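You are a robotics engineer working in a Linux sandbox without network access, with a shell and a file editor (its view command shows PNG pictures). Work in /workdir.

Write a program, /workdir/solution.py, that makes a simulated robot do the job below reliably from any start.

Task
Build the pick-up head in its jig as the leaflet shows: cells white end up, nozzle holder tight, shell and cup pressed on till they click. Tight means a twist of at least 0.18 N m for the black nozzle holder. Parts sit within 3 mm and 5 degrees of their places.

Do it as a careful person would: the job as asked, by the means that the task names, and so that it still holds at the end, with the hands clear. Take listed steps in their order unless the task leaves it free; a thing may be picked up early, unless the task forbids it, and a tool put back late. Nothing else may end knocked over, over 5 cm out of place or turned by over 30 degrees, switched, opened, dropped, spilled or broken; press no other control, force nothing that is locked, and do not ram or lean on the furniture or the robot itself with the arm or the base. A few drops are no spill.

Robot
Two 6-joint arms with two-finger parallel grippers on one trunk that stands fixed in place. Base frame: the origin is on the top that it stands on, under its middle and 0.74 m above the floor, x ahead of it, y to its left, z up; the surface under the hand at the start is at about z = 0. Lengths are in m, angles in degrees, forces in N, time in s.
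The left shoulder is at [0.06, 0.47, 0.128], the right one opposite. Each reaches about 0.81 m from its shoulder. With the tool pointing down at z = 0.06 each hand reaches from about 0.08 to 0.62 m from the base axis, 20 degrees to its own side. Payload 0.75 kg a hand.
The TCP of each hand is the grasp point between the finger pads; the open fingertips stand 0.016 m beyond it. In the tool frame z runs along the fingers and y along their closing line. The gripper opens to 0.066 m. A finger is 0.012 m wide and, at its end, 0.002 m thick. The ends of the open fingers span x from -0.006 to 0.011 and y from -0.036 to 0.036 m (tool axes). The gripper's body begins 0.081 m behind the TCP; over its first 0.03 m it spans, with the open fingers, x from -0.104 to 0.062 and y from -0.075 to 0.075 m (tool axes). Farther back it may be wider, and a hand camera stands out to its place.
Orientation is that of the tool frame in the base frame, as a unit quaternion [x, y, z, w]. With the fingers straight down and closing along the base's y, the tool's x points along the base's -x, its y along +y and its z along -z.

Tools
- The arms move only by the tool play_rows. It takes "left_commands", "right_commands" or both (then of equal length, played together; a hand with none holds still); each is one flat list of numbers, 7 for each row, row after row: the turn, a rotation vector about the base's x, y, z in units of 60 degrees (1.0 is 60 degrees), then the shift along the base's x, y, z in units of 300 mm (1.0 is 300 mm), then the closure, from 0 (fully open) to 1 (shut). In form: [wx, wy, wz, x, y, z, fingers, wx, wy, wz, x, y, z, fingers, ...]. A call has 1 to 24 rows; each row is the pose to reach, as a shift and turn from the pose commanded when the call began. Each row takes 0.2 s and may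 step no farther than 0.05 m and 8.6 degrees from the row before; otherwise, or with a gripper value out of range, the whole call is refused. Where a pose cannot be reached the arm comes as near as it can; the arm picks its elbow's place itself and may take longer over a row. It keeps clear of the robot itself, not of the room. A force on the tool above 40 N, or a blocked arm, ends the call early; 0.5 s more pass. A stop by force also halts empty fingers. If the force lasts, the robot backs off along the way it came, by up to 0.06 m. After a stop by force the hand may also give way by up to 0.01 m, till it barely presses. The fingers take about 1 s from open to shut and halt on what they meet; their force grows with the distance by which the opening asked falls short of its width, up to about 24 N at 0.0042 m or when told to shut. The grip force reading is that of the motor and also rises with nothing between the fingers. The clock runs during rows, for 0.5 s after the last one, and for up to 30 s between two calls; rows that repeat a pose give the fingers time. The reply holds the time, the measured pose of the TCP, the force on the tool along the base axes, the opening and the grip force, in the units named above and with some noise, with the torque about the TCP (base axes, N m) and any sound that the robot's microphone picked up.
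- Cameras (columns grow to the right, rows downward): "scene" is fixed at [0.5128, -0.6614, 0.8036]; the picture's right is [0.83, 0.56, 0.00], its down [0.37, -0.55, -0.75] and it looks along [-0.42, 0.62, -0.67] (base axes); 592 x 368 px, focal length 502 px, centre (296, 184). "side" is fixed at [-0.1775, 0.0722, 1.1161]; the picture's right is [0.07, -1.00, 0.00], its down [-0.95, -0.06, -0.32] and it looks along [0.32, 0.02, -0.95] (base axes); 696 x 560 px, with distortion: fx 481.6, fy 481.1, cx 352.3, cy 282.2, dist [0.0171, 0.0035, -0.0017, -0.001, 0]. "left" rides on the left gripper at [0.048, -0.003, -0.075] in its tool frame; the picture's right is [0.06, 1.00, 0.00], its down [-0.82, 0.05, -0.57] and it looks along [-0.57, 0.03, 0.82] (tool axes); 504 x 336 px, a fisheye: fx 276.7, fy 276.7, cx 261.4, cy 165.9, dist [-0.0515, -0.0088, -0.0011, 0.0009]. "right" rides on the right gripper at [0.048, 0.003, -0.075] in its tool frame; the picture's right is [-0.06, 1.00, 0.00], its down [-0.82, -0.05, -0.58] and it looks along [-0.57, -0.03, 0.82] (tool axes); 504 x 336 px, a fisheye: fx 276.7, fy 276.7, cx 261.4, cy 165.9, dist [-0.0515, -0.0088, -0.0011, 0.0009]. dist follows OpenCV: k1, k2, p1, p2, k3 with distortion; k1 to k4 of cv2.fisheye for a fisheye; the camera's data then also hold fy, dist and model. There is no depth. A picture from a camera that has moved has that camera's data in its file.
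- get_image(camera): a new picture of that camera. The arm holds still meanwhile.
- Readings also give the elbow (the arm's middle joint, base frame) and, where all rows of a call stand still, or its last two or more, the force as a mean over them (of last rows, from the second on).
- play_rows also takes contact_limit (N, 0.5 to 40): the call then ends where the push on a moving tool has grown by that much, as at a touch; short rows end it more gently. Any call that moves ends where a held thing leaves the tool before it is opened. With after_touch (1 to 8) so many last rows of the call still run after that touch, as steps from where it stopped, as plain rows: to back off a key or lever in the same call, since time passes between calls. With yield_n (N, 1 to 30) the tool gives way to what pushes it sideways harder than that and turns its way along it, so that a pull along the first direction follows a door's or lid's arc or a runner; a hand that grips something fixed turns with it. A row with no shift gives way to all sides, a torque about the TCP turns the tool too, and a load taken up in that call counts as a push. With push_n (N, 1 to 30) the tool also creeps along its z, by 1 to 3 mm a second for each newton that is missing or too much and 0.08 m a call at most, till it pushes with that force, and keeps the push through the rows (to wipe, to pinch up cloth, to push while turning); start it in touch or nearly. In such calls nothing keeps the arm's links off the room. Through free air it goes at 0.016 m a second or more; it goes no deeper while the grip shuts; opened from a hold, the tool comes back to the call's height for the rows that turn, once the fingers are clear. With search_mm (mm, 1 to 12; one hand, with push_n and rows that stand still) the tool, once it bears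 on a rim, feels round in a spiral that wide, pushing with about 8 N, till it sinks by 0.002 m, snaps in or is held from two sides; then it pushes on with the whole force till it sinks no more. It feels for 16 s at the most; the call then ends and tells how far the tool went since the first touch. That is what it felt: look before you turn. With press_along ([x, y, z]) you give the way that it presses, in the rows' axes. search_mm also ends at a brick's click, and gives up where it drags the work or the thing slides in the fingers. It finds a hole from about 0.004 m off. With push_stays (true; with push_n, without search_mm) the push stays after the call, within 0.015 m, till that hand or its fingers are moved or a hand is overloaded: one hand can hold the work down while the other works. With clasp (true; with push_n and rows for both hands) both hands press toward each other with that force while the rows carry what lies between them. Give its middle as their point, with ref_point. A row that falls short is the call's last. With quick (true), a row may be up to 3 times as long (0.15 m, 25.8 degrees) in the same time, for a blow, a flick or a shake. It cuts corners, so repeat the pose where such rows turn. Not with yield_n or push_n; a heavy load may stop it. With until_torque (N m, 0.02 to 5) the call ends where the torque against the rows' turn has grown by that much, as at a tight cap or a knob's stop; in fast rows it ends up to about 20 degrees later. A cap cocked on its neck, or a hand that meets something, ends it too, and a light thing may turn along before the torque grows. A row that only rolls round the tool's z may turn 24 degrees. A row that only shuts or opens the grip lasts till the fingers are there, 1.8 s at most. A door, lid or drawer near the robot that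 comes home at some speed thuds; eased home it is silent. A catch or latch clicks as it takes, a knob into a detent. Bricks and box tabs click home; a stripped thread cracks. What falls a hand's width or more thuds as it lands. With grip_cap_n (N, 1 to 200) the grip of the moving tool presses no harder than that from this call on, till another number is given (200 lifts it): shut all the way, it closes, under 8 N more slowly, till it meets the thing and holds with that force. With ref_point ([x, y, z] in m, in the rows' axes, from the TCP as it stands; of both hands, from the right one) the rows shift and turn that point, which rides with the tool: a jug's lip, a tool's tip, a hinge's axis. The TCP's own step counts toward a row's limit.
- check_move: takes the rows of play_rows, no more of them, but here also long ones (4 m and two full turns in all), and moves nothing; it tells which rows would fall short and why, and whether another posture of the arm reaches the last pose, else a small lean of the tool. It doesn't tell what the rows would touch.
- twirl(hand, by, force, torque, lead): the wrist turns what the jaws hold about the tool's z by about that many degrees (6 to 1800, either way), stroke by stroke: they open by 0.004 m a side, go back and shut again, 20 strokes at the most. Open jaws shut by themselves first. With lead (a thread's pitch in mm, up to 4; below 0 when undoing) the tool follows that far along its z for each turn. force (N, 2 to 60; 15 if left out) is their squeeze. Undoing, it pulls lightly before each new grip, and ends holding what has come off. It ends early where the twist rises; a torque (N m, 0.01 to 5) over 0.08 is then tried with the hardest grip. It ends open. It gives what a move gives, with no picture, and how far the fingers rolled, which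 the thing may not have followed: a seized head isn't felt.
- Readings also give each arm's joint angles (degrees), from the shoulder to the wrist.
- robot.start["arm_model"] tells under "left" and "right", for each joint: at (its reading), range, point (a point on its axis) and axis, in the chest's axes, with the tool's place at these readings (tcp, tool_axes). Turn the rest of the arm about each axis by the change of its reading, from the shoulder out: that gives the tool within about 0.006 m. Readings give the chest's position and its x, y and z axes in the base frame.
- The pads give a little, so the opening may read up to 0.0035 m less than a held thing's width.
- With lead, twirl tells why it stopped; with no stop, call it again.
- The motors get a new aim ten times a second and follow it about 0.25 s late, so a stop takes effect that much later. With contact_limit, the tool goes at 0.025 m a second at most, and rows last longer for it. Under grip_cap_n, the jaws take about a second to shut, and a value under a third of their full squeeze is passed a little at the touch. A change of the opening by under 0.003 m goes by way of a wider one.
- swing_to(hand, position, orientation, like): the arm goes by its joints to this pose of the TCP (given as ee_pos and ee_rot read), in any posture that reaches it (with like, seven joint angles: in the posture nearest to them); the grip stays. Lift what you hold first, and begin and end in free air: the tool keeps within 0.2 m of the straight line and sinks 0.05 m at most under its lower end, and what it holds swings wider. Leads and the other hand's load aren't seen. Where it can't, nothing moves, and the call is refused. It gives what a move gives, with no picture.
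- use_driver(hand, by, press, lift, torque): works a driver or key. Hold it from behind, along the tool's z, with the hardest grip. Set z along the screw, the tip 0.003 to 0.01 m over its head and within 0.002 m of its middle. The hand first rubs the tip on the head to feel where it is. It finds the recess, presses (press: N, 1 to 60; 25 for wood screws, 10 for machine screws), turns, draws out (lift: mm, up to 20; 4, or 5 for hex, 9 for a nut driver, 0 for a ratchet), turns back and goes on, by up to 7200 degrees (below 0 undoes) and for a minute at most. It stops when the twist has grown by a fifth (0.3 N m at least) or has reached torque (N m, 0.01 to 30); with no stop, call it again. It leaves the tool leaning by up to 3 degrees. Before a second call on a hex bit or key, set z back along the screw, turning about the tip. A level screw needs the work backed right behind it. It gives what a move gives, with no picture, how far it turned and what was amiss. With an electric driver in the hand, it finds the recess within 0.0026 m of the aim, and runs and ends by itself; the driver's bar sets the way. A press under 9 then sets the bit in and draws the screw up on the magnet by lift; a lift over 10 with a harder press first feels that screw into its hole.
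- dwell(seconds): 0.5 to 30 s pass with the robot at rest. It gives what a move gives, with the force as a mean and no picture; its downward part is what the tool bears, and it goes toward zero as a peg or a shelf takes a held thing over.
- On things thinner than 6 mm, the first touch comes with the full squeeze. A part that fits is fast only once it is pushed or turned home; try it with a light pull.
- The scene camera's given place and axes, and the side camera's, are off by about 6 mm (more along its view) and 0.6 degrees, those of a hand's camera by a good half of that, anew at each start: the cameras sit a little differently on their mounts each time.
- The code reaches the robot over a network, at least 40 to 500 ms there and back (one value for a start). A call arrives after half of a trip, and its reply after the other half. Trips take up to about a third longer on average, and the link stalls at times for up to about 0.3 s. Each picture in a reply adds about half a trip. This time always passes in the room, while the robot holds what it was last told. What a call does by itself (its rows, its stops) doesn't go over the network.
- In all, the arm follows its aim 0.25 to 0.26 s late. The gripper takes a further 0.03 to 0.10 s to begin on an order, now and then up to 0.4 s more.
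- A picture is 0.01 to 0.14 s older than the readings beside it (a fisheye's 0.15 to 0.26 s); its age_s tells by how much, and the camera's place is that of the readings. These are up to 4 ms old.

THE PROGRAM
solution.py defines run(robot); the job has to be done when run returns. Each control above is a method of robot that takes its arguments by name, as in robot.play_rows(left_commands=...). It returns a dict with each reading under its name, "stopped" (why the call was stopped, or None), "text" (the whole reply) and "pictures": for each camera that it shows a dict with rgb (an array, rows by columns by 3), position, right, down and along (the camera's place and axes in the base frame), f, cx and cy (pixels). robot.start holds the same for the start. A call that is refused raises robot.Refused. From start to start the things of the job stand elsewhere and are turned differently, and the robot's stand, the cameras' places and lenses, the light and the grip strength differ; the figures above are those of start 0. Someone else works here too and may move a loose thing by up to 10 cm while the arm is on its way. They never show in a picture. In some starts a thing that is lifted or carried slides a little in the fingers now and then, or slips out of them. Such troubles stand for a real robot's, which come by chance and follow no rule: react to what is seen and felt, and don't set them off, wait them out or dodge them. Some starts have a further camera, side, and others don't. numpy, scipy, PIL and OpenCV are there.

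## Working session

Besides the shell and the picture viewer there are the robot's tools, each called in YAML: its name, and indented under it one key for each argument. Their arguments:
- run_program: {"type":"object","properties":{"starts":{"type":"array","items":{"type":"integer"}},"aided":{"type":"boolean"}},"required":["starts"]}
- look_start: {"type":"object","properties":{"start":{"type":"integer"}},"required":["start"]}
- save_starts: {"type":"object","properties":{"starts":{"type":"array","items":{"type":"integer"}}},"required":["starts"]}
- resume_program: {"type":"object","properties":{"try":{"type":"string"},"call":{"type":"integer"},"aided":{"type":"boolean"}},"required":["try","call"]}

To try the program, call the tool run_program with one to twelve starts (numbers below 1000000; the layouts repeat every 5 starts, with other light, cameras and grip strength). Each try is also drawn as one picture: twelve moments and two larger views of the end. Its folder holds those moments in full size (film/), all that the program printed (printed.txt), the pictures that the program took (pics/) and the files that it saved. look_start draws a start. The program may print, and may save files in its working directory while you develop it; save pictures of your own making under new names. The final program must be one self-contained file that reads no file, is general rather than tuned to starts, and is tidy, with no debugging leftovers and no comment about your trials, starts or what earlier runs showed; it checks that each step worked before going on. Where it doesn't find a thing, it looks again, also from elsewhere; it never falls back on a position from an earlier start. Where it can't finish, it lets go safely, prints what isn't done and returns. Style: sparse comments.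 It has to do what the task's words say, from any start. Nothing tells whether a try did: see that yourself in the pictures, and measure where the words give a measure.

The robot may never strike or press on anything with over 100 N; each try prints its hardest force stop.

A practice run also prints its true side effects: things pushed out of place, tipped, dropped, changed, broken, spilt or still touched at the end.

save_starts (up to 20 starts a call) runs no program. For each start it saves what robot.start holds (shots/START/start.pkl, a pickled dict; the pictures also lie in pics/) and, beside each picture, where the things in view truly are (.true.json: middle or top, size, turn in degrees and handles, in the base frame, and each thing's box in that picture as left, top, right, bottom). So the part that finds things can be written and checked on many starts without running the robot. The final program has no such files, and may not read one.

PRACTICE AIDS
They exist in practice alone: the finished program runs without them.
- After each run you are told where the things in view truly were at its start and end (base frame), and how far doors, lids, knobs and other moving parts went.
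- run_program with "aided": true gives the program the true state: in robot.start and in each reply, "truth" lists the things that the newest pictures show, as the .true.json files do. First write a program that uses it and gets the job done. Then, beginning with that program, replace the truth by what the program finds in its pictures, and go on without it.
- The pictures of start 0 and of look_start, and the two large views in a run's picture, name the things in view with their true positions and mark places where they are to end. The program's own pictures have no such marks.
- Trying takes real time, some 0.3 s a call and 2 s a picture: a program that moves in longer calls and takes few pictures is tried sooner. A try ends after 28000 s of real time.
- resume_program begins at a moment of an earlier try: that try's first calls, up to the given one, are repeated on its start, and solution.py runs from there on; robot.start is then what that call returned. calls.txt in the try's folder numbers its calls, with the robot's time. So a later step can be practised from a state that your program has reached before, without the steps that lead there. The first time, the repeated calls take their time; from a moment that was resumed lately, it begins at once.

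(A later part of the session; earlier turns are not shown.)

```bash
cd /workdir; ls; wc -l src/*.py; cat build.py; cat src/a_geom.py src/b_shapes.py
```

```text
ba.pkl
ba.py
ba0.pkl
bound.pkl
build.py
cam.py
errm.py
explore.py
fing.py
jigba.py
kin.py
lst.py
mont.py
pics
plot.py
replay.py
runs
shots
show.sh
solution.py
src
src_v1
start0
t1.py
t10.py
t11.py
t12.py
t13.py
t14.py
t15.py
t16.py
t17.py
t18.py
t2.py
t3.py
t4.py
t5.py
t6.py
t7.py
t8.py
t9.py
tmp
v
x_all.py
x_cell.py
x_cup.py
x_hold.py
x_id.py
x_lib.py
x_probe.py
x_ring.py
x_sag.py
x_screw.py
x_survey.py
x_tq.py
   80 src/a_geom.py
  109 src/b_shapes.py
  175 src/c_view.py
  234 src/d_arm.py
  287 src/e_map.py
   95 src/f_room.py
  141 src/g_job.py
  423 src/h_job.py
   60 src/z_dev.py
 1604 total
import sys,glob,base64
main=sys.argv[1] if len(sys.argv)>1 else None
fs=[f for f in sorted(glob.glob('src/*.py')) if 'z_dev' not in f]
s=''.join(open(f).read() for f in fs)
if main:
    s+=open('src/z_dev.py').read()
    if len(sys.argv)>2: s+='STATE = %r\n'%base64.b64encode(open(sys.argv[2],'rb').read())
    s+=open(main).read()
open('solution.py','w').write(s)
"""Builds the pick-up head: cells, pump, shell, filter, seal ring, nozzle holder and cup.

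The parts are tracked as solid models in the hand cameras. Every picture refines a map of the
parts and a model of how far each hand truly is from its readings.
"""
import re
from collections import namedtuple

import cv2
import numpy as np
from scipy.spatial.transform import Rotation

MM = 0.001
DEG = np.pi / 180
UP = np.array([0.0, 0.0, 1.0])


def skew(v):
    return np.array([[0, -v[2], v[1]], [v[2], 0, -v[0]], [-v[1], v[0], 0]])


def rot(w):
    angle = np.linalg.norm(w)
    if angle < 1e-12:
        return np.eye(3)
    k = skew(np.asarray(w) / angle)
    return np.eye(3) + np.sin(angle) * k + (1 - np.cos(angle)) * k @ k


def rotvec(R):
    return Rotation.from_matrix(R).as_rotvec()


def unit(v):
    return v / (np.linalg.norm(v, axis=-1, keepdims=True) + 1e-12)


def wrap(angle, period=2 * np.pi):
    return (angle + period / 2) % period - period / 2


def frame(p=(0, 0, 0), R=np.eye(3)):
    T = np.eye(4)
    T[:3, :3], T[:3, 3] = R, p
    return T


def inv(T):
    return frame(-T[:3, :3].T @ T[:3, 3], T[:3, :3].T)


def apply(T, X):
    return np.asarray(X) @ T[:3, :3].T + T[:3, 3]


def nudged(T, d):
    """T shifted by d[:3] and turned about its own origin by d[3:], in the outer axes."""
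    return frame(T[:3, 3] + d[:3], rot(d[3:]) @ T[:3, :3])


def gap(A, B):
    """The nudge that takes B to A."""
    return np.r_[A[:3, 3] - B[:3, 3], rotvec(A[:3, :3] @ B[:3, :3].T)]


def lever(r):
    """Maps a nudge to the nudge that it gives a point r away."""
    M = np.eye(6)
    M[:3, 3:] = -skew(r)
    return M


def standing(x, y, yaw=0.0, z=0.0):
    return frame([x, y, z], rot(UP * yaw))


def heading(T):
    return np.arctan2(T[1, 0], T[0, 0])


# Colours under the light that gives the table its colour here.
COLOURS = dict(table=(168, 138, 112), steel=(112, 109, 105), grey=(122, 119, 116), blue=(40, 60, 96),
               hole=(14, 13, 13), white=(178, 171, 165), purple=(78, 38, 118), black=(36, 34, 31),
               yellow=(172, 147, 52), green=(45, 115, 60), red=(140, 47, 30), brass=(150, 108, 28),
               mirror=(70, 70, 75), bore=(50, 46, 42))
MATERIALS = list(COLOURS)


def tone(rgb):
    """Log brightness and two log colour ratios."""
    v = np.log(np.asarray(rgb, np.float32) + 10)
    return np.stack([v.mean(-1), v[..., 0] - v[..., 1], v[..., 2] - v[..., 1]], -1)


PLAIN_TABLE = tone((165, 138, 115))
TABLE, WHITE, BLACK, MIRROR = (MATERIALS.index(m) for m in ("table", "white", "black", "mirror"))
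TONES = tone(list(COLOURS.values()))
SPREADS = np.c_[np.full(len(TONES), 0.4), np.repeat(0.06 + 0.17 * np.hypot(*TONES[:, 1:].T)[:, None], 2, 1)]
SPREADS[[MATERIALS.index(m) for m in ("steel", "bore")], 0] = 0.6
SPREADS[[MATERIALS.index(m) for m in ("hole", "black", "bore")], 1:] = 0.12
SPREADS[TABLE] = 0.5, 0.075, 0.075
SPREADS[MIRROR] = 1.5, 1, 1


class Solid:
    """An upright prism or cone with a rounded rectangle for its section; sizes are given in mm."""

    def __init__(self, material, z0, z1, r, r_top=None, half=(0, 0), at=(0, 0), bore=0, sunk=False):
        self.material = MATERIALS.index(material)
        self.z0, self.z1, self.r = z0 * MM, z1 * MM, r * MM
        self.slope = 0.0 if r_top is None else (r_top - r) / (z1 - z0)
        self.half, self.at = np.array(half) * MM, np.array(at) * MM
        self.bore, self.flat = bore * MM, z1 - z0 < 0.3
        self.rims = (self.z1,) if self.flat or sunk else (self.z1, self.z0)
        a = np.linspace(0, 2 * np.pi, 24 if r else 4, endpoint=False)
        n = np.c_[np.cos(a), np.sin(a)]
        self.normals = np.vstack([np.c_[n, np.full(len(n), -self.slope)], UP, -UP])
        self.limits = np.r_[n @ self.at + abs(n) @ self.half + self.r - self.slope * self.z0, self.z1, -self.z0]
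        self.middle = np.r_[self.at, (self.z0 + self.z1) / 2]
        self.reach = np.hypot(np.hypot(*self.half) + max(self.r, self.radius(self.z1)), (self.z1 - self.z0) / 2)

    def radius(self, z):
        return self.r + self.slope * (z - self.z0)

    def distance(self, X):
        side = np.linalg.norm((abs(X[..., :2] - self.at) - self.half).clip(0), axis=-1) - self.radius(X[..., 2].clip(self.z0, self.z1))
        end = np.maximum(self.z0 - X[..., 2], X[..., 2] - self.z1)
        return np.hypot(side.clip(0), end.clip(0)) + np.maximum(side, end).clip(None, 0)

    def cast(self, eye, rays):
        """Distance along each ray to this solid, and whether it meets an end face."""
        depth, on_end = np.full(len(rays), np.inf), np.zeros(len(rays), bool)
        to = self.middle - eye
        near = np.flatnonzero(to @ to - (rays @ to) ** 2 < self.reach ** 2 * 1.05)
        if len(near):
            rate = rays[near] @ self.normals.T
            t = (self.limits - self.normals @ eye) / np.where(abs(rate) < 1e-9, 1e-9, rate)
            enter, leave = np.where(rate < -1e-9, t, -np.inf), np.where(rate < -1e-9, np.inf, t).min(1)
            first = enter.max(1)
            inside = [np.hypot(*(eye + rays[near] * t[:, None])[:, :2].T) < self.bore for t in (first, leave.clip(-9, 9))]
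            depth[near] = np.where((first < leave) & (first > 0) & ~(inside[0] & inside[1]), first, np.inf)
            on_end[near] = enter.argmax(1) >= len(self.normals) - 2
        return depth, on_end

    def edges(self, eye, step):
        """Points and tangents along the rims and along the outline seen from the eye."""
        signs = np.array([[1, 1], [-1, 1], [-1, -1], [1, -1]])
        spine, normal = [], []
        arcs = int(self.radius(self.middle[2]) * np.pi / 2 / step + 0.7)
        for k in range(4):
            a, b = signs[k - 1] * self.half, signs[k] * self.half
            count = int(np.linalg.norm(b - a) / step)
            spine += [a + (b - a) * ((np.arange(count) + 0.5) / max(count, 1))[:, None], np.tile(b, (arcs, 1))]
            normal += [np.full(count, k), k + (np.arange(arcs) + 0.5) / max(arcs, 1)]
        spine, a = np.vstack(spine) + self.at, np.concatenate(normal) * np.pi / 2
        n = np.c_[np.cos(a), np.sin(a)]
        rims = [(self.radius(z), z) for z in self.rims] + [(self.bore, z) for z in self.rims if self.bore]
        points = [np.c_[spine + n * r, np.full(len(n), z)] for r, z in rims]
        tangents = [np.c_[-n[:, 1], n[:, 0], 0 * a]] * len(rims)
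        count = int((self.z1 - self.z0) / step)
        if count:
            a = (np.arange(180) + 0.5) * 2 * DEG
            n = np.c_[np.cos(a), np.sin(a)]
            spine = self.at + np.sign(n) * self.half
            facing = ((eye[:2] - spine) * n).sum(1) > self.radius(eye[2])
            z = self.z0 + (self.z1 - self.z0) * (np.arange(count) + 0.5) / count
            for i in np.flatnonzero(facing != np.roll(facing, 1)):
                points.append(np.c_[spine[i] + n[i] * self.radius(z)[:, None], z])
                tangents.append(np.tile(unit(np.r_[n[i] * self.slope, 1]), (count, 1)))
        return np.vstack(points), np.vstack(tangents)


SHAPES = {
    "jig": [Solid("steel", 0, 8, 0, half=(49.6, 59.6), sunk=True)]
    + [Solid("blue", 8, 16.2, 0, half=(4.85, 17.9), at=(s * 28.45, 0)) for s in (-1, 1)]
    + [Solid("blue", 8, 16.2, 0, half=(17.9, 4.85), at=(0, s * 28.45)) for s in (-1, 1)],
    "end plate": [Solid("grey", 0, 13, 4.5, half=(18.5, 18.5), sunk=True), Solid("grey", 13, 19.2, 0, half=(20.2, 20.2), sunk=True),
                  Solid("hole", 19.2, 19.25, 7.26, at=(9.6, 9.5)), Solid("hole", 19.2, 19.25, 7.26, at=(9.6, -9.5)),
                  Solid("hole", 19.2, 19.25, 8.0, at=(-9.4, 0))],
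    "rack": [Solid("blue", 0, 13, 0, half=(90, 19.9))],
    "rest": [Solid("blue", 0, 4, 27), Solid("blue", 4, 12, 14), Solid("blue", 12, 16, 9)],
    "cell": [Solid("purple", 0, 39.5, 7.1), Solid("white", 39.5, 49.2, 7.1)],
    "pump": [Solid("mirror", 0, 26.6, 7.7), Solid("black", 26.6, 46, 7.7), Solid("black", 46, 52, 2.5)],
    "shell": [Solid("white", 0, 56.1, 4.5, half=(18.4, 18.4)), Solid("white", 56.1, 70, 12.3), Solid("bore", 70, 70.05, 7.2)],
    "filter": [Solid("yellow", 0, 24, 7)],
    "seal ring": [Solid("green", 0, 5, 17.8, bore=12.8)],
    "nozzle holder": [Solid("black", 0, 22, 16.2), Solid("black", 22, 44.2, 8.6, 7.2), Solid("brass", 44.2, 51, 3.3)],
    "cup": [Solid("red", 0, 9.2, 7.55), Solid("red", 9.2, 18, 7.55, 8.85)],
}
```

```bash
cd /workdir; cat src/c_view.py src/d_arm.py
```

```text
class View:
    """One picture, its lens and the pose of its camera."""

    def __init__(self, picture):
        self.rgb = picture["rgb"]
        axes = np.array([picture["right"], picture["down"], picture["along"]], float).T
        self.pose = frame(picture["position"], Rotation.from_matrix(axes).as_matrix())
        self.focal = np.array([picture["f"], picture.get("fy", picture["f"])])
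        self.centre = np.array([picture["cx"], picture["cy"]])
        self.k = np.r_[picture.get("dist", []), np.zeros(5)]
        self.fisheye = picture.get("model") == "fisheye"
        self.smooth = cv2.GaussianBlur(self.rgb.astype(np.float32), (0, 0), 0.7)
        self.clear = np.zeros(self.rgb.shape[:2], np.uint8)
        self.clear[3:-3, 3:-3] = 1
        if self.fisheye:
            rows, cols = np.indices(self.clear.shape)
            self.clear[np.hypot(cols - self.centre[0], rows - self.centre[1]) > 0.93 * self.focal[0]] = 0
        self.tones = tone(self.smooth)
        self.tones -= self.table_cast().astype(np.float32)

    def table_cast(self):
        """How the table's tone in this picture differs from the usual one."""
        off = self.tones[::4, ::4][self.clear[::4, ::4] > 0] - PLAIN_TABLE
        cast = np.zeros(3)
        for width in (0.2, 0.12, 0.07, 0.05):
            near = (np.hypot(*(off - cast)[:, 1:].T) < width) & (abs(off[:, 0]) < 0.6)
            if near.sum() > 50:
                cast = np.median(off[near], 0)
        return cast

    def pixels(self, X):
        """Pixels of points given in the camera's axes."""
        k = self.k
        if self.fisheye:
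            r = np.hypot(X[..., 0], X[..., 1]) + 1e-12
            t = np.minimum(np.arctan2(r, X[..., 2]), 1.4)
            s = t * t
            bent = t * (1 + s * (k[0] + s * (k[1] + s * (k[2] + s * k[3]))))
            return X[..., :2] * (bent / r)[..., None] * self.focal + self.centre
        x, y = np.moveaxis(X[..., :2] / np.maximum(X[..., 2:], 1e-3), -1, 0)
        s = np.minimum(x * x + y * y, 2)
        g = 1 + s * (k[0] + s * (k[1] + s * k[4]))
        bent = [x * g + 2 * k[2] * x * y + k[3] * (s + 2 * x * x), y * g + k[2] * (s + 2 * y * y) + 2 * k[3] * x * y]
        return np.stack(bent, -1) * self.focal + self.centre

    def project(self, X):
        return self.pixels(apply(inv(self.pose), X))

    def rays(self, uv):
        aim = (np.asarray(uv, float) - self.centre) / self.focal
        m = aim
        for _ in range(6):
            t = np.linalg.norm(m, axis=-1, keepdims=True) + 1e-12
            X = np.concatenate([m * np.sin(t) / t, np.cos(t)] if self.fisheye else [m, np.ones_like(t)], -1)
            m = m + aim - (self.pixels(X) - self.centre) / self.focal
        return unit(X) @ self.pose[:3, :3].T

    def ground(self, uv, z):
        ray, eye = self.rays(uv), self.pose[:3, 3]
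        return eye + ray * ((z - eye[2]) / np.minimum(ray[..., 2], -1e-3))[..., None]

    @staticmethod
    def sample(image, uv, mode=cv2.INTER_LINEAR):
        if not uv.size:
            return np.zeros(uv.shape[:-1] + image.shape[2:], image.dtype)
        count = uv.size // 2
        grid = np.resize(np.clip(uv, -9, 9999).astype(np.float32), (count // 256 + 1, 256, 2))
        values = cv2.remap(image, grid, None, mode).reshape((-1,) + image.shape[2:])
        return values[:count].reshape(uv.shape[:-1] + image.shape[2:])

    def sees(self, uv):
        return self.sample(self.clear, uv, cv2.INTER_NEAREST) > 0

    def normals(self, X, tangents):
        uv = self.project(X)
        t = unit(self.project(X + 1e-4 * tangents) - uv)
        return uv, np.stack([-t[..., 1], t[..., 0]], -1)

    def slopes(self, X, normals, origin):
        """How far each point goes along its normal in the picture for a nudge about the origin."""
        uv = self.project(X)
        g = np.stack([((self.project(X + 1e-5 * e) - uv) * normals).sum(1) / 1e-5 for e in np.eye(3)], 1)
        return np.c_[g, np.cross(X - origin, g)]


def likeness(tones, material):
    return np.exp(-0.5 * (((tones - TONES[material]) / SPREADS[material]) ** 2).sum(-1) - 2.0 * (material == MIRROR))


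def contrast(tones, inner, outer):
    """From 1 where the tones are those of the inner material to -1 where they are the outer one's."""
    a, b = likeness(tones, inner), likeness(tones, outer)
    return (a - b) / (a + b + 0.01)


def boundary(first, second, inner, outer):
    """How much the tones on the two sides of an edge look like these materials. Black is darker than anything."""
    plain = (contrast(first, inner, outer) - contrast(second, inner, outer)) / 2
    sign = (inner == BLACK) * 1.0 - (outer == BLACK)
    dark = likeness(np.where(sign[..., None] > 0, first, second), BLACK) ** 0.5
    return np.where(sign, np.maximum(plain, dark * (2 * sign * (second - first)[..., 0]).clip(-1, 0.8)), plain)


class Edges:
    """The visible edges of a body, with the materials that lie on their two sides."""

    def __init__(self, view, body, others=(), spacing=3.0):
        eye = view.pose[:3, 3]
        near = apply(inv(body.pose), eye)
        found = [s.edges(near, spacing * np.linalg.norm(s.middle - near) / view.focal[0]) for s in body.solids]
        self.view = view
        self.local, self.tangents = (np.vstack(part) for part in zip(*found))
        self.source = np.concatenate([np.full(len(X), i) for i, (X, _) in enumerate(found)])
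        self.inner = self.outer = self.outward = self.source
        self.keep(view.sees(view.project(self.placed(body.pose)[0])))
        X, t = self.placed(body.pose)
        uv, n = view.normals(X, t)
        rays = view.rays(np.vstack([uv - 1.8 * n, uv + 1.8 * n, uv]))
        solids = [(b, s) for b in [body] + [b for b in others if b is not body] for s in b.solids]
        depth, hit, on_end = np.full(len(rays), np.inf), np.full(len(rays), -1), np.zeros(len(rays), bool)
        for i, (b, solid) in enumerate(solids):
            d, end = solid.cast(apply(inv(b.pose), eye), rays @ b.pose[:3, :3])
            nearer = d < depth
            depth[nearer], hit[nearer], on_end[nearer] = d[nearer], i, end[nearer]
        depth, hit, on_end = (a.reshape(3, -1) for a in (depth, hit, on_end))
        self.inner, self.outer = np.array([s.material for _, s in solids] + [0])[hit[:2]]
        own = hit[:2] == self.source
        self.outward = own[0] * 1.0 - own[1]
        ahead = np.linalg.norm(X - eye, axis=1) - depth
        crease = (self.inner == WHITE) & own.all(0) & (on_end[0] != on_end[1])
        distinct = (((TONES[self.inner] - TONES[self.outer]) / SPREADS[self.inner]) ** 2).sum(1) > 2
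        distinct |= (self.inner == MIRROR) != (self.outer == MIRROR)
        self.keep(own.any(0) & (ahead[2] < 2 * MM) & (own | (ahead[:2] < 4 * MM)).all(0) & (distinct | crease))

    def __len__(self):
        return len(self.local)

    def keep(self, mask):
        for name in ("local", "tangents", "source", "inner", "outer", "outward"):
            setattr(self, name, getattr(self, name)[mask])

    def placed(self, pose):
        return apply(pose, self.local), self.tangents @ pose[:3, :3].T

    def agreement(self, pose, nudges, side=2.0):
        """How well the picture shows these edges for each nudge of the body's pose."""
        view = self.view
        R = Rotation.from_rotvec(nudges[:, 3:]).as_matrix() @ pose[:3, :3]
        X = self.local @ R.transpose(0, 2, 1) + (pose[:3, 3] + nudges[:, :3])[:, None]
        uv, n = view.normals(X, self.tangents @ R.transpose(0, 2, 1))
        match = boundary(*(view.sample(view.tones, uv + s * n) for s in (-side, side)), self.inner, self.outer)
        telling = self.inner != self.outer
        seen = view.sees(uv) & telling
        return (match * seen).sum(-1) / np.maximum(seen.sum(-1), 0.7 * telling.sum() + 2)

    def measure(self, pose, width):
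        """The best matching edge in the picture within width pixels: place, normal and weight."""
        view = self.view
        uv, n = view.normals(*self.placed(pose))
        s = np.arange(-width - 2, width + 2.01, 0.5)
        line = uv[:, None] + s[:, None] * n[:, None]
        rgb, tones = view.sample(view.smooth, line), view.sample(view.tones, line)
        inner, outer = self.inner[:, None], self.outer[:, None]
        same = likeness(tones, inner) ** 0.3
        match = np.where(inner == outer, 0.6 * same[:, :-8] * same[:, 8:], boundary(tones[:, :-8], tones[:, 8:], inner, outer))
        slope = np.linalg.norm(rgb[:, 2:] - rgb[:, :-2], axis=-1)
        a, b, c = slope[:, 2:-4], slope[:, 3:-3], slope[:, 4:-2]
        s, clear = s[4:-4], view.sees(line)
        merit = match.clip(0) * b / (b + 7) * (b >= a) * (b > c) * clear[:, :-8] * clear[:, 8:]
        pick = np.arange(len(uv)), (merit * np.exp(-0.5 * (s / width) ** 2)).argmax(1)
        a, b, c = a[pick], b[pick], c[pick]
        offset = s[pick[1]] + (0.25 * (a - c) / np.minimum(a - 2 * b + c, -1e-6)).clip(-0.25, 0.25)
        return uv + offset[:, None] * n, n, np.where(merit[pick] > 0.12, merit[pick], 0)




DOWN = np.diag([-1.0, 1.0, -1.0])
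JOINTS = [0, 1, 3, 4, 5, 6]
STIFFNESS = np.array([300, 300, 300, 40, 40, 40])
FULL_OPENING = 0.066
TIP = 0.0165
# The left finger's outline in tool axes, from its pad: outer edge, end, inner edge, then the linkage behind.
FINGER = np.array([[18.7, 21.6, -30], [9.7, 0.2, 16.8], [-0.4, -0.1, 16.1], [-21, 5.7, -40],
                   [-27, 7, -55], [-30, 60, -60], [24, 40, -52], [27, 25, -38]]) * MM


class Trouble(Exception):
    pass


class Arm:
    """Moves one arm by its joints, and keeps the model of where its hand truly is."""

    def __init__(self, robot, name):
        self.robot, self.name = robot, name
        model, chest = robot.start["arm_model"][name], np.array(robot.start["chest position"])
        self.points = np.array(model["point"])[JOINTS] + chest
        self.shoulder = self.points[1]
        self.side = np.sign(self.shoulder[1])
        # The right arm counts some joints the other way round.
        self.sense = np.array([self.side, 1, 1, self.side, 1, self.side])
        self.home = np.radians(model["at"])[JOINTS] * self.sense
        self.limits = np.radians(model["range"])[JOINTS]
        self.axes = unit(np.array(model["axis"])[JOINTS]) * self.sense[:, None]
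        self.tool = frame(model["tcp"] + chest, Rotation.from_matrix(np.array(model["tool_axes"]).T).as_matrix())
        self.offsets, self.shift, self.slack = np.zeros(6), np.zeros(3), np.zeros(6)
        self.closure, self.load, self.heard, self.bias = 0.0, None, [], np.zeros(6)
        self.read(robot.start)
        self.aim = self.forward(self.q)[0]
        camera = inv(self.aim) @ View(robot.start["pictures"][name]).pose
        self.mount = frame([0.048, -0.003 * self.side, -0.075], camera[:3, :3])
        # Rows count from the commanded pose, which this makes known.
        self.read(robot.swing_to(hand=name, position=robot.start[name + "_ee_pos"], orientation=robot.start[name + "_ee_rot"],
                                 like=robot.start[name + "_joint angles"]))

    def read(self, reply):
        self.reply = reply
        pose = frame(reply[self.name + "_ee_pos"], Rotation.from_quat(reply[self.name + "_ee_rot"]).as_matrix())
        self.q = self.inverse(pose, np.radians(reply[self.name + "_joint angles"])[JOINTS] * self.sense)[0]
        self.opening = reply[self.name + "_opening"]
        self.force = np.array(reply[self.name + "_wrist_force"])

    def forward(self, q):
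        T, points, axes = np.eye(4), [], []
        for angle, point, axis in zip(q - self.home, self.points, self.axes):
            points.append(apply(T, point)), axes.append(T[:3, :3] @ axis)
            R = rot(axis * angle)
            T = T @ frame(point - R @ point, R)
        T = T @ self.tool
        return T, np.vstack([np.cross(axes, T[:3, 3] - np.array(points)).T, np.transpose(axes)])

    def inverse(self, pose, q):
        for _ in range(30):
            T, J = self.forward(q)
            miss = gap(pose, T)
            if abs(miss).max() < 1e-6:
                break
            step = np.linalg.solve(J.T @ J + 1e-6 * np.eye(6), J.T @ miss)
            q = q + step * min(1, 0.5 / abs(step).max())
        return q, abs(miss).max() < 1e-4

    def true_pose(self, q):
        return nudged(self.forward(q + self.offsets)[0], self.slack + np.r_[self.shift, 0, 0, 0])

    @property
    def pose(self):
        return self.true_pose(self.q)

    @property
    def clicked(self):
        return self.heard[-1:] in (["snap"], ["click"])

    def joints_for(self, pose, near=None):
        """The joint readings at which the hand truly has this pose; None if it is out of reach."""
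        if near is None:
            away = pose[:3, 3] - self.shoulder
            swing = -np.arctan2(away[1], away[0])
            near = np.array([swing, 0.2, 1.8, 0, 1.2, wrap(swing + heading(pose) + np.pi)])
        q, found = self.inverse(nudged(pose, -self.slack - np.r_[self.shift, 0, 0, 0]), near + self.offsets)
        q = q - self.offsets
        inside = (q > self.limits[:, 0] + 3 * DEG).all() and (q < self.limits[:, 1] - 3 * DEG).all()
        return q if found and inside and q[2] > 22 * DEG else None

    def line(self, start, end, step):
        """Joint readings along a straight line between two sets of them."""
        a, b = self.forward(start)[0], self.forward(end)[0]
        count = int(max(np.linalg.norm(b[:3, 3] - a[:3, 3]) / step, abs(end - start)[[0, 3, 4, 5]].max() / (6 * DEG),
                        abs((end - start) @ [1, 0, 0, 0, 0, -1]) / (7 * DEG))) + 1
        path = []
        for t in np.arange(1, count + 1) / count:
            q = start + t * (end - start)
            path.append(self.inverse(frame(a[:3, 3] + t * (b - a)[:3, 3], self.forward(q)[0][:3, :3]), q)[0])
        return path

    def call(self, tool, **arguments):
        reply = getattr(self.robot, tool)(**arguments)
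        self.heard += re.findall("snap|click|pop|crack", " ".join(s for s in reply["text"].splitlines() if s.startswith("heard")))
        return reply

    def play(self, aims, **options):
        """Sends poses, as the readings would give them, for the motors to aim at."""
        rows = [np.r_[d[3:] / (60 * DEG), d[:3] / 0.3, self.closure] for d in (gap(T, self.aim) for T in aims)]
        self.read(self.call("play_rows", **{self.name + "_commands": np.ravel(rows).tolist()}, **options))
        self.aim = self.forward(self.q + self.lead(self.q))[0] if self.reply["stopped"] else aims[-1]
        return not self.reply["stopped"]

    def lead(self, q, way=0):
        """How far the aims must lie from these joint readings to make up for weight, and for friction in a move."""
        reach = np.linalg.norm((self.forward(q)[0][:3, 3] - self.shoulder)[:2])
        sag = np.array([0, 0.1 + 1.7 * reach, 0.52, 0, 0, 0])
        friction = np.array([0.13, 1.7 * reach, 0.4 + 0.4 * reach, 0.07, 0.22, 0.1])
        return (way * friction - sag) * DEG - self.bias

    def follow(self, path, trust=0.0):
        """Goes through these joint readings. In free air, the share `trust` of the miss at the end is learnt."""
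        aim, last, way, goal = self.inverse(self.aim, self.q)[0], self.q, np.zeros(6), path[-1]
        while path:
            aims = [self.aim]
            while path and len(aims) < 20 and np.linalg.norm(gap(aims[-1], aims[0])[3:]) < 150 * DEG:
                q = path.pop(0)
                moving = abs(q - last) > 0.1 * DEG
                way, last = np.where(moving, np.sign(q - last), way), np.where(moving, q, last)
                aim = np.where(way != 0, q + self.lead(q, way), aim)
                before = aims[-1]
                d = gap(self.forward(aim)[0], before)
                parts = int(max(np.linalg.norm(d[:3]) / 0.048, np.linalg.norm(d[3:]) / (8.4 * DEG))) + 1
                aims += [nudged(before, d * k / parts) for k in range(1, parts + 1)]
            if not self.play(aims[1:] + aims[-1:]):
                raise Trouble(f"the {self.name} arm was {self.reply['stopped']}")
        self.bias = self.bias + trust * (self.q - goal).clip(-DEG, DEG)

    def reach(self, pose, near):
        q = self.joints_for(pose, near)
        if q is None:
            raise Trouble(f"the {self.name} arm cannot reach {pose[:3, 3].round(3)}")
        return q

    def glide(self, pose, step=0.03):
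        self.follow(self.line(self.q, self.reach(pose, self.q), step))

    def shove(self, d):
        """Nudges the aim. Small steps one way are followed far better than a move there and back."""
        count = max(2, int(np.linalg.norm(d[:3]) / 0.005) + 1)
        if not self.play([nudged(self.aim, d * min(k / count, 1)) for k in range(1, count + 2)]):
            raise Trouble(f"the {self.name} arm was {self.reply['stopped']}")

    def sink(self, pose, tolerance=MM):
        """Comes down on a pose through free air, in steps that each take up a part of the miss."""
        for _ in range(14):
            miss = gap(pose, self.pose)
            if self.force[2] > 8:
                break
            say('  sink', -miss / U6, self.force)
            if miss[2] > -0.8 * tolerance and np.hypot(*miss[:2]) < tolerance:
                return True
            step = 0.6 * miss
            step[2] = min(0.65 * miss[2] + 0.8 * max(np.hypot(*miss[:2]) - tolerance, 0), -0.3 * MM)
            self.shove(step)
        return False

    def lean_on(self, point, force):
        """Makes the soft joints press straight down on a point with about this much more force."""
        T, J = self.forward(self.q + self.offsets)
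        q = self.inverse(self.aim, self.q)[0] - force * (lever(point - T[:3, 3]) @ J)[2] / STIFFNESS
        self.play([self.forward(q)[0]] * 2)

    def relax(self):
        """Sets the aim so that the arm hardly presses, and does not creep upward."""
        self.play([raised(self.forward(self.q + self.lead(self.q))[0], -MM)] * 2)

    def roll(self, angle, step=8 * DEG, **options):
        """Turns the hand about its own axis. False if that is stopped."""
        pieces = int(abs(angle) / (20 * step)) + 1
        count = int(abs(angle) / pieces / step) + 1
        turns = [standing(0, 0, angle / pieces * k / count) for k in range(1, count + 1)]
        return all(self.play([self.aim @ turn for turn in turns], **options) for _ in range(pieces))

    def twist(self, count=3):
        """The mean torque against a roll that does up a screw."""
        readings = []
        for _ in range(count):
            self.play([self.aim])
            readings.append(-np.dot(self.reply[self.name + "_wrist_torque"], self.forward(self.q)[0][:3, 2]))
        return np.mean(readings)

    def grip(self, opening, force=200):
        self.closure = float(np.clip(1 - opening / FULL_OPENING, 0, 1))
        self.play([self.aim] * 3, grip_cap_n=force)

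    def picture(self):
        view = View(self.call("get_image", camera=self.name)["pictures"][self.name])
        view.arm, view.q, view.opening = self, self.q, self.opening
        return view

    def fingers(self, opening):
        return [(FINGER + [0, opening / 2, 0]) * [1, s, 1] for s in (-1, 1)]

    def mask_fingers(self, view):
        mask = np.zeros_like(view.clear)
        for corners in self.fingers(view.opening):
            X = np.linspace(corners, np.roll(corners, -1, 0), 6).transpose(1, 0, 2).reshape(-1, 3)
            cv2.fillPoly(mask, [view.pixels(apply(inv(self.mount), X)).round().astype(np.int32)], 1)
        mask[300:] = mask[170:, :100] = mask[170:, 420:] = 1
        view.clear[cv2.dilate(mask, np.ones((7, 7))) > 0] = 0

    def calibrate(self, views):
        """Finds how the camera sits on the hand from where the fingers' edges show."""
        nominal, d = self.mount, np.zeros(6)
        prior = np.diag(np.r_[4 * MM, 4 * MM, 6 * MM, np.full(3, 0.4 * DEG)] ** -2.0) * 4
        spans = [(0, np.linspace(0.3, 0.95, 14)), (1, np.linspace(0.2, 0.8, 6)), (2, np.linspace(0.04, 0.7, 16))]
        for width in (22, 14, 8, 5, 3, 2, 2):
            A, b = prior.copy(), -prior @ d
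            for view in views:
                view.pose = nudged(nominal, d)
                X, t = (np.vstack(part) for part in zip(*[
                    (c[i] + (c[i + 1] - c[i]) * along[:, None], np.tile((c[i + 1] - c[i]) * s, (len(along), 1)))
                    for s, c in zip((-1, 1), self.fingers(view.opening)) for i, along in spans]))
                uv, n = view.normals(X, unit(t))
                s = np.arange(-width - 1, width + 1.01, 0.25)
                shade = view.sample(view.smooth, uv[:, None] + s[:, None] * n[:, None]).mean(-1)
                rise = (shade[:, 4:] - shade[:, :-4]) * (shade[:, :-4] < 110)
                weight = (rise - 0.7 * rise.max(1, keepdims=True)).clip(0) * (abs(s[2:-2] - s[2:-2][rise.argmax(1), None]) < 1.3)
                miss = weight @ s[2:-2] / (weight.sum(1) + 1e-9)
                weight = (rise.max(1) > 8) / (1 + (miss / (width / 4)) ** 2) * 2 / width
                J = -view.slopes(X, n, view.pose[:3, 3])
                A, b = A + J.T @ (J * weight[:, None]), b + J.T @ (weight * miss)
            d = d + np.linalg.solve(A, b)
        self.mount = nudged(nominal, d)
```

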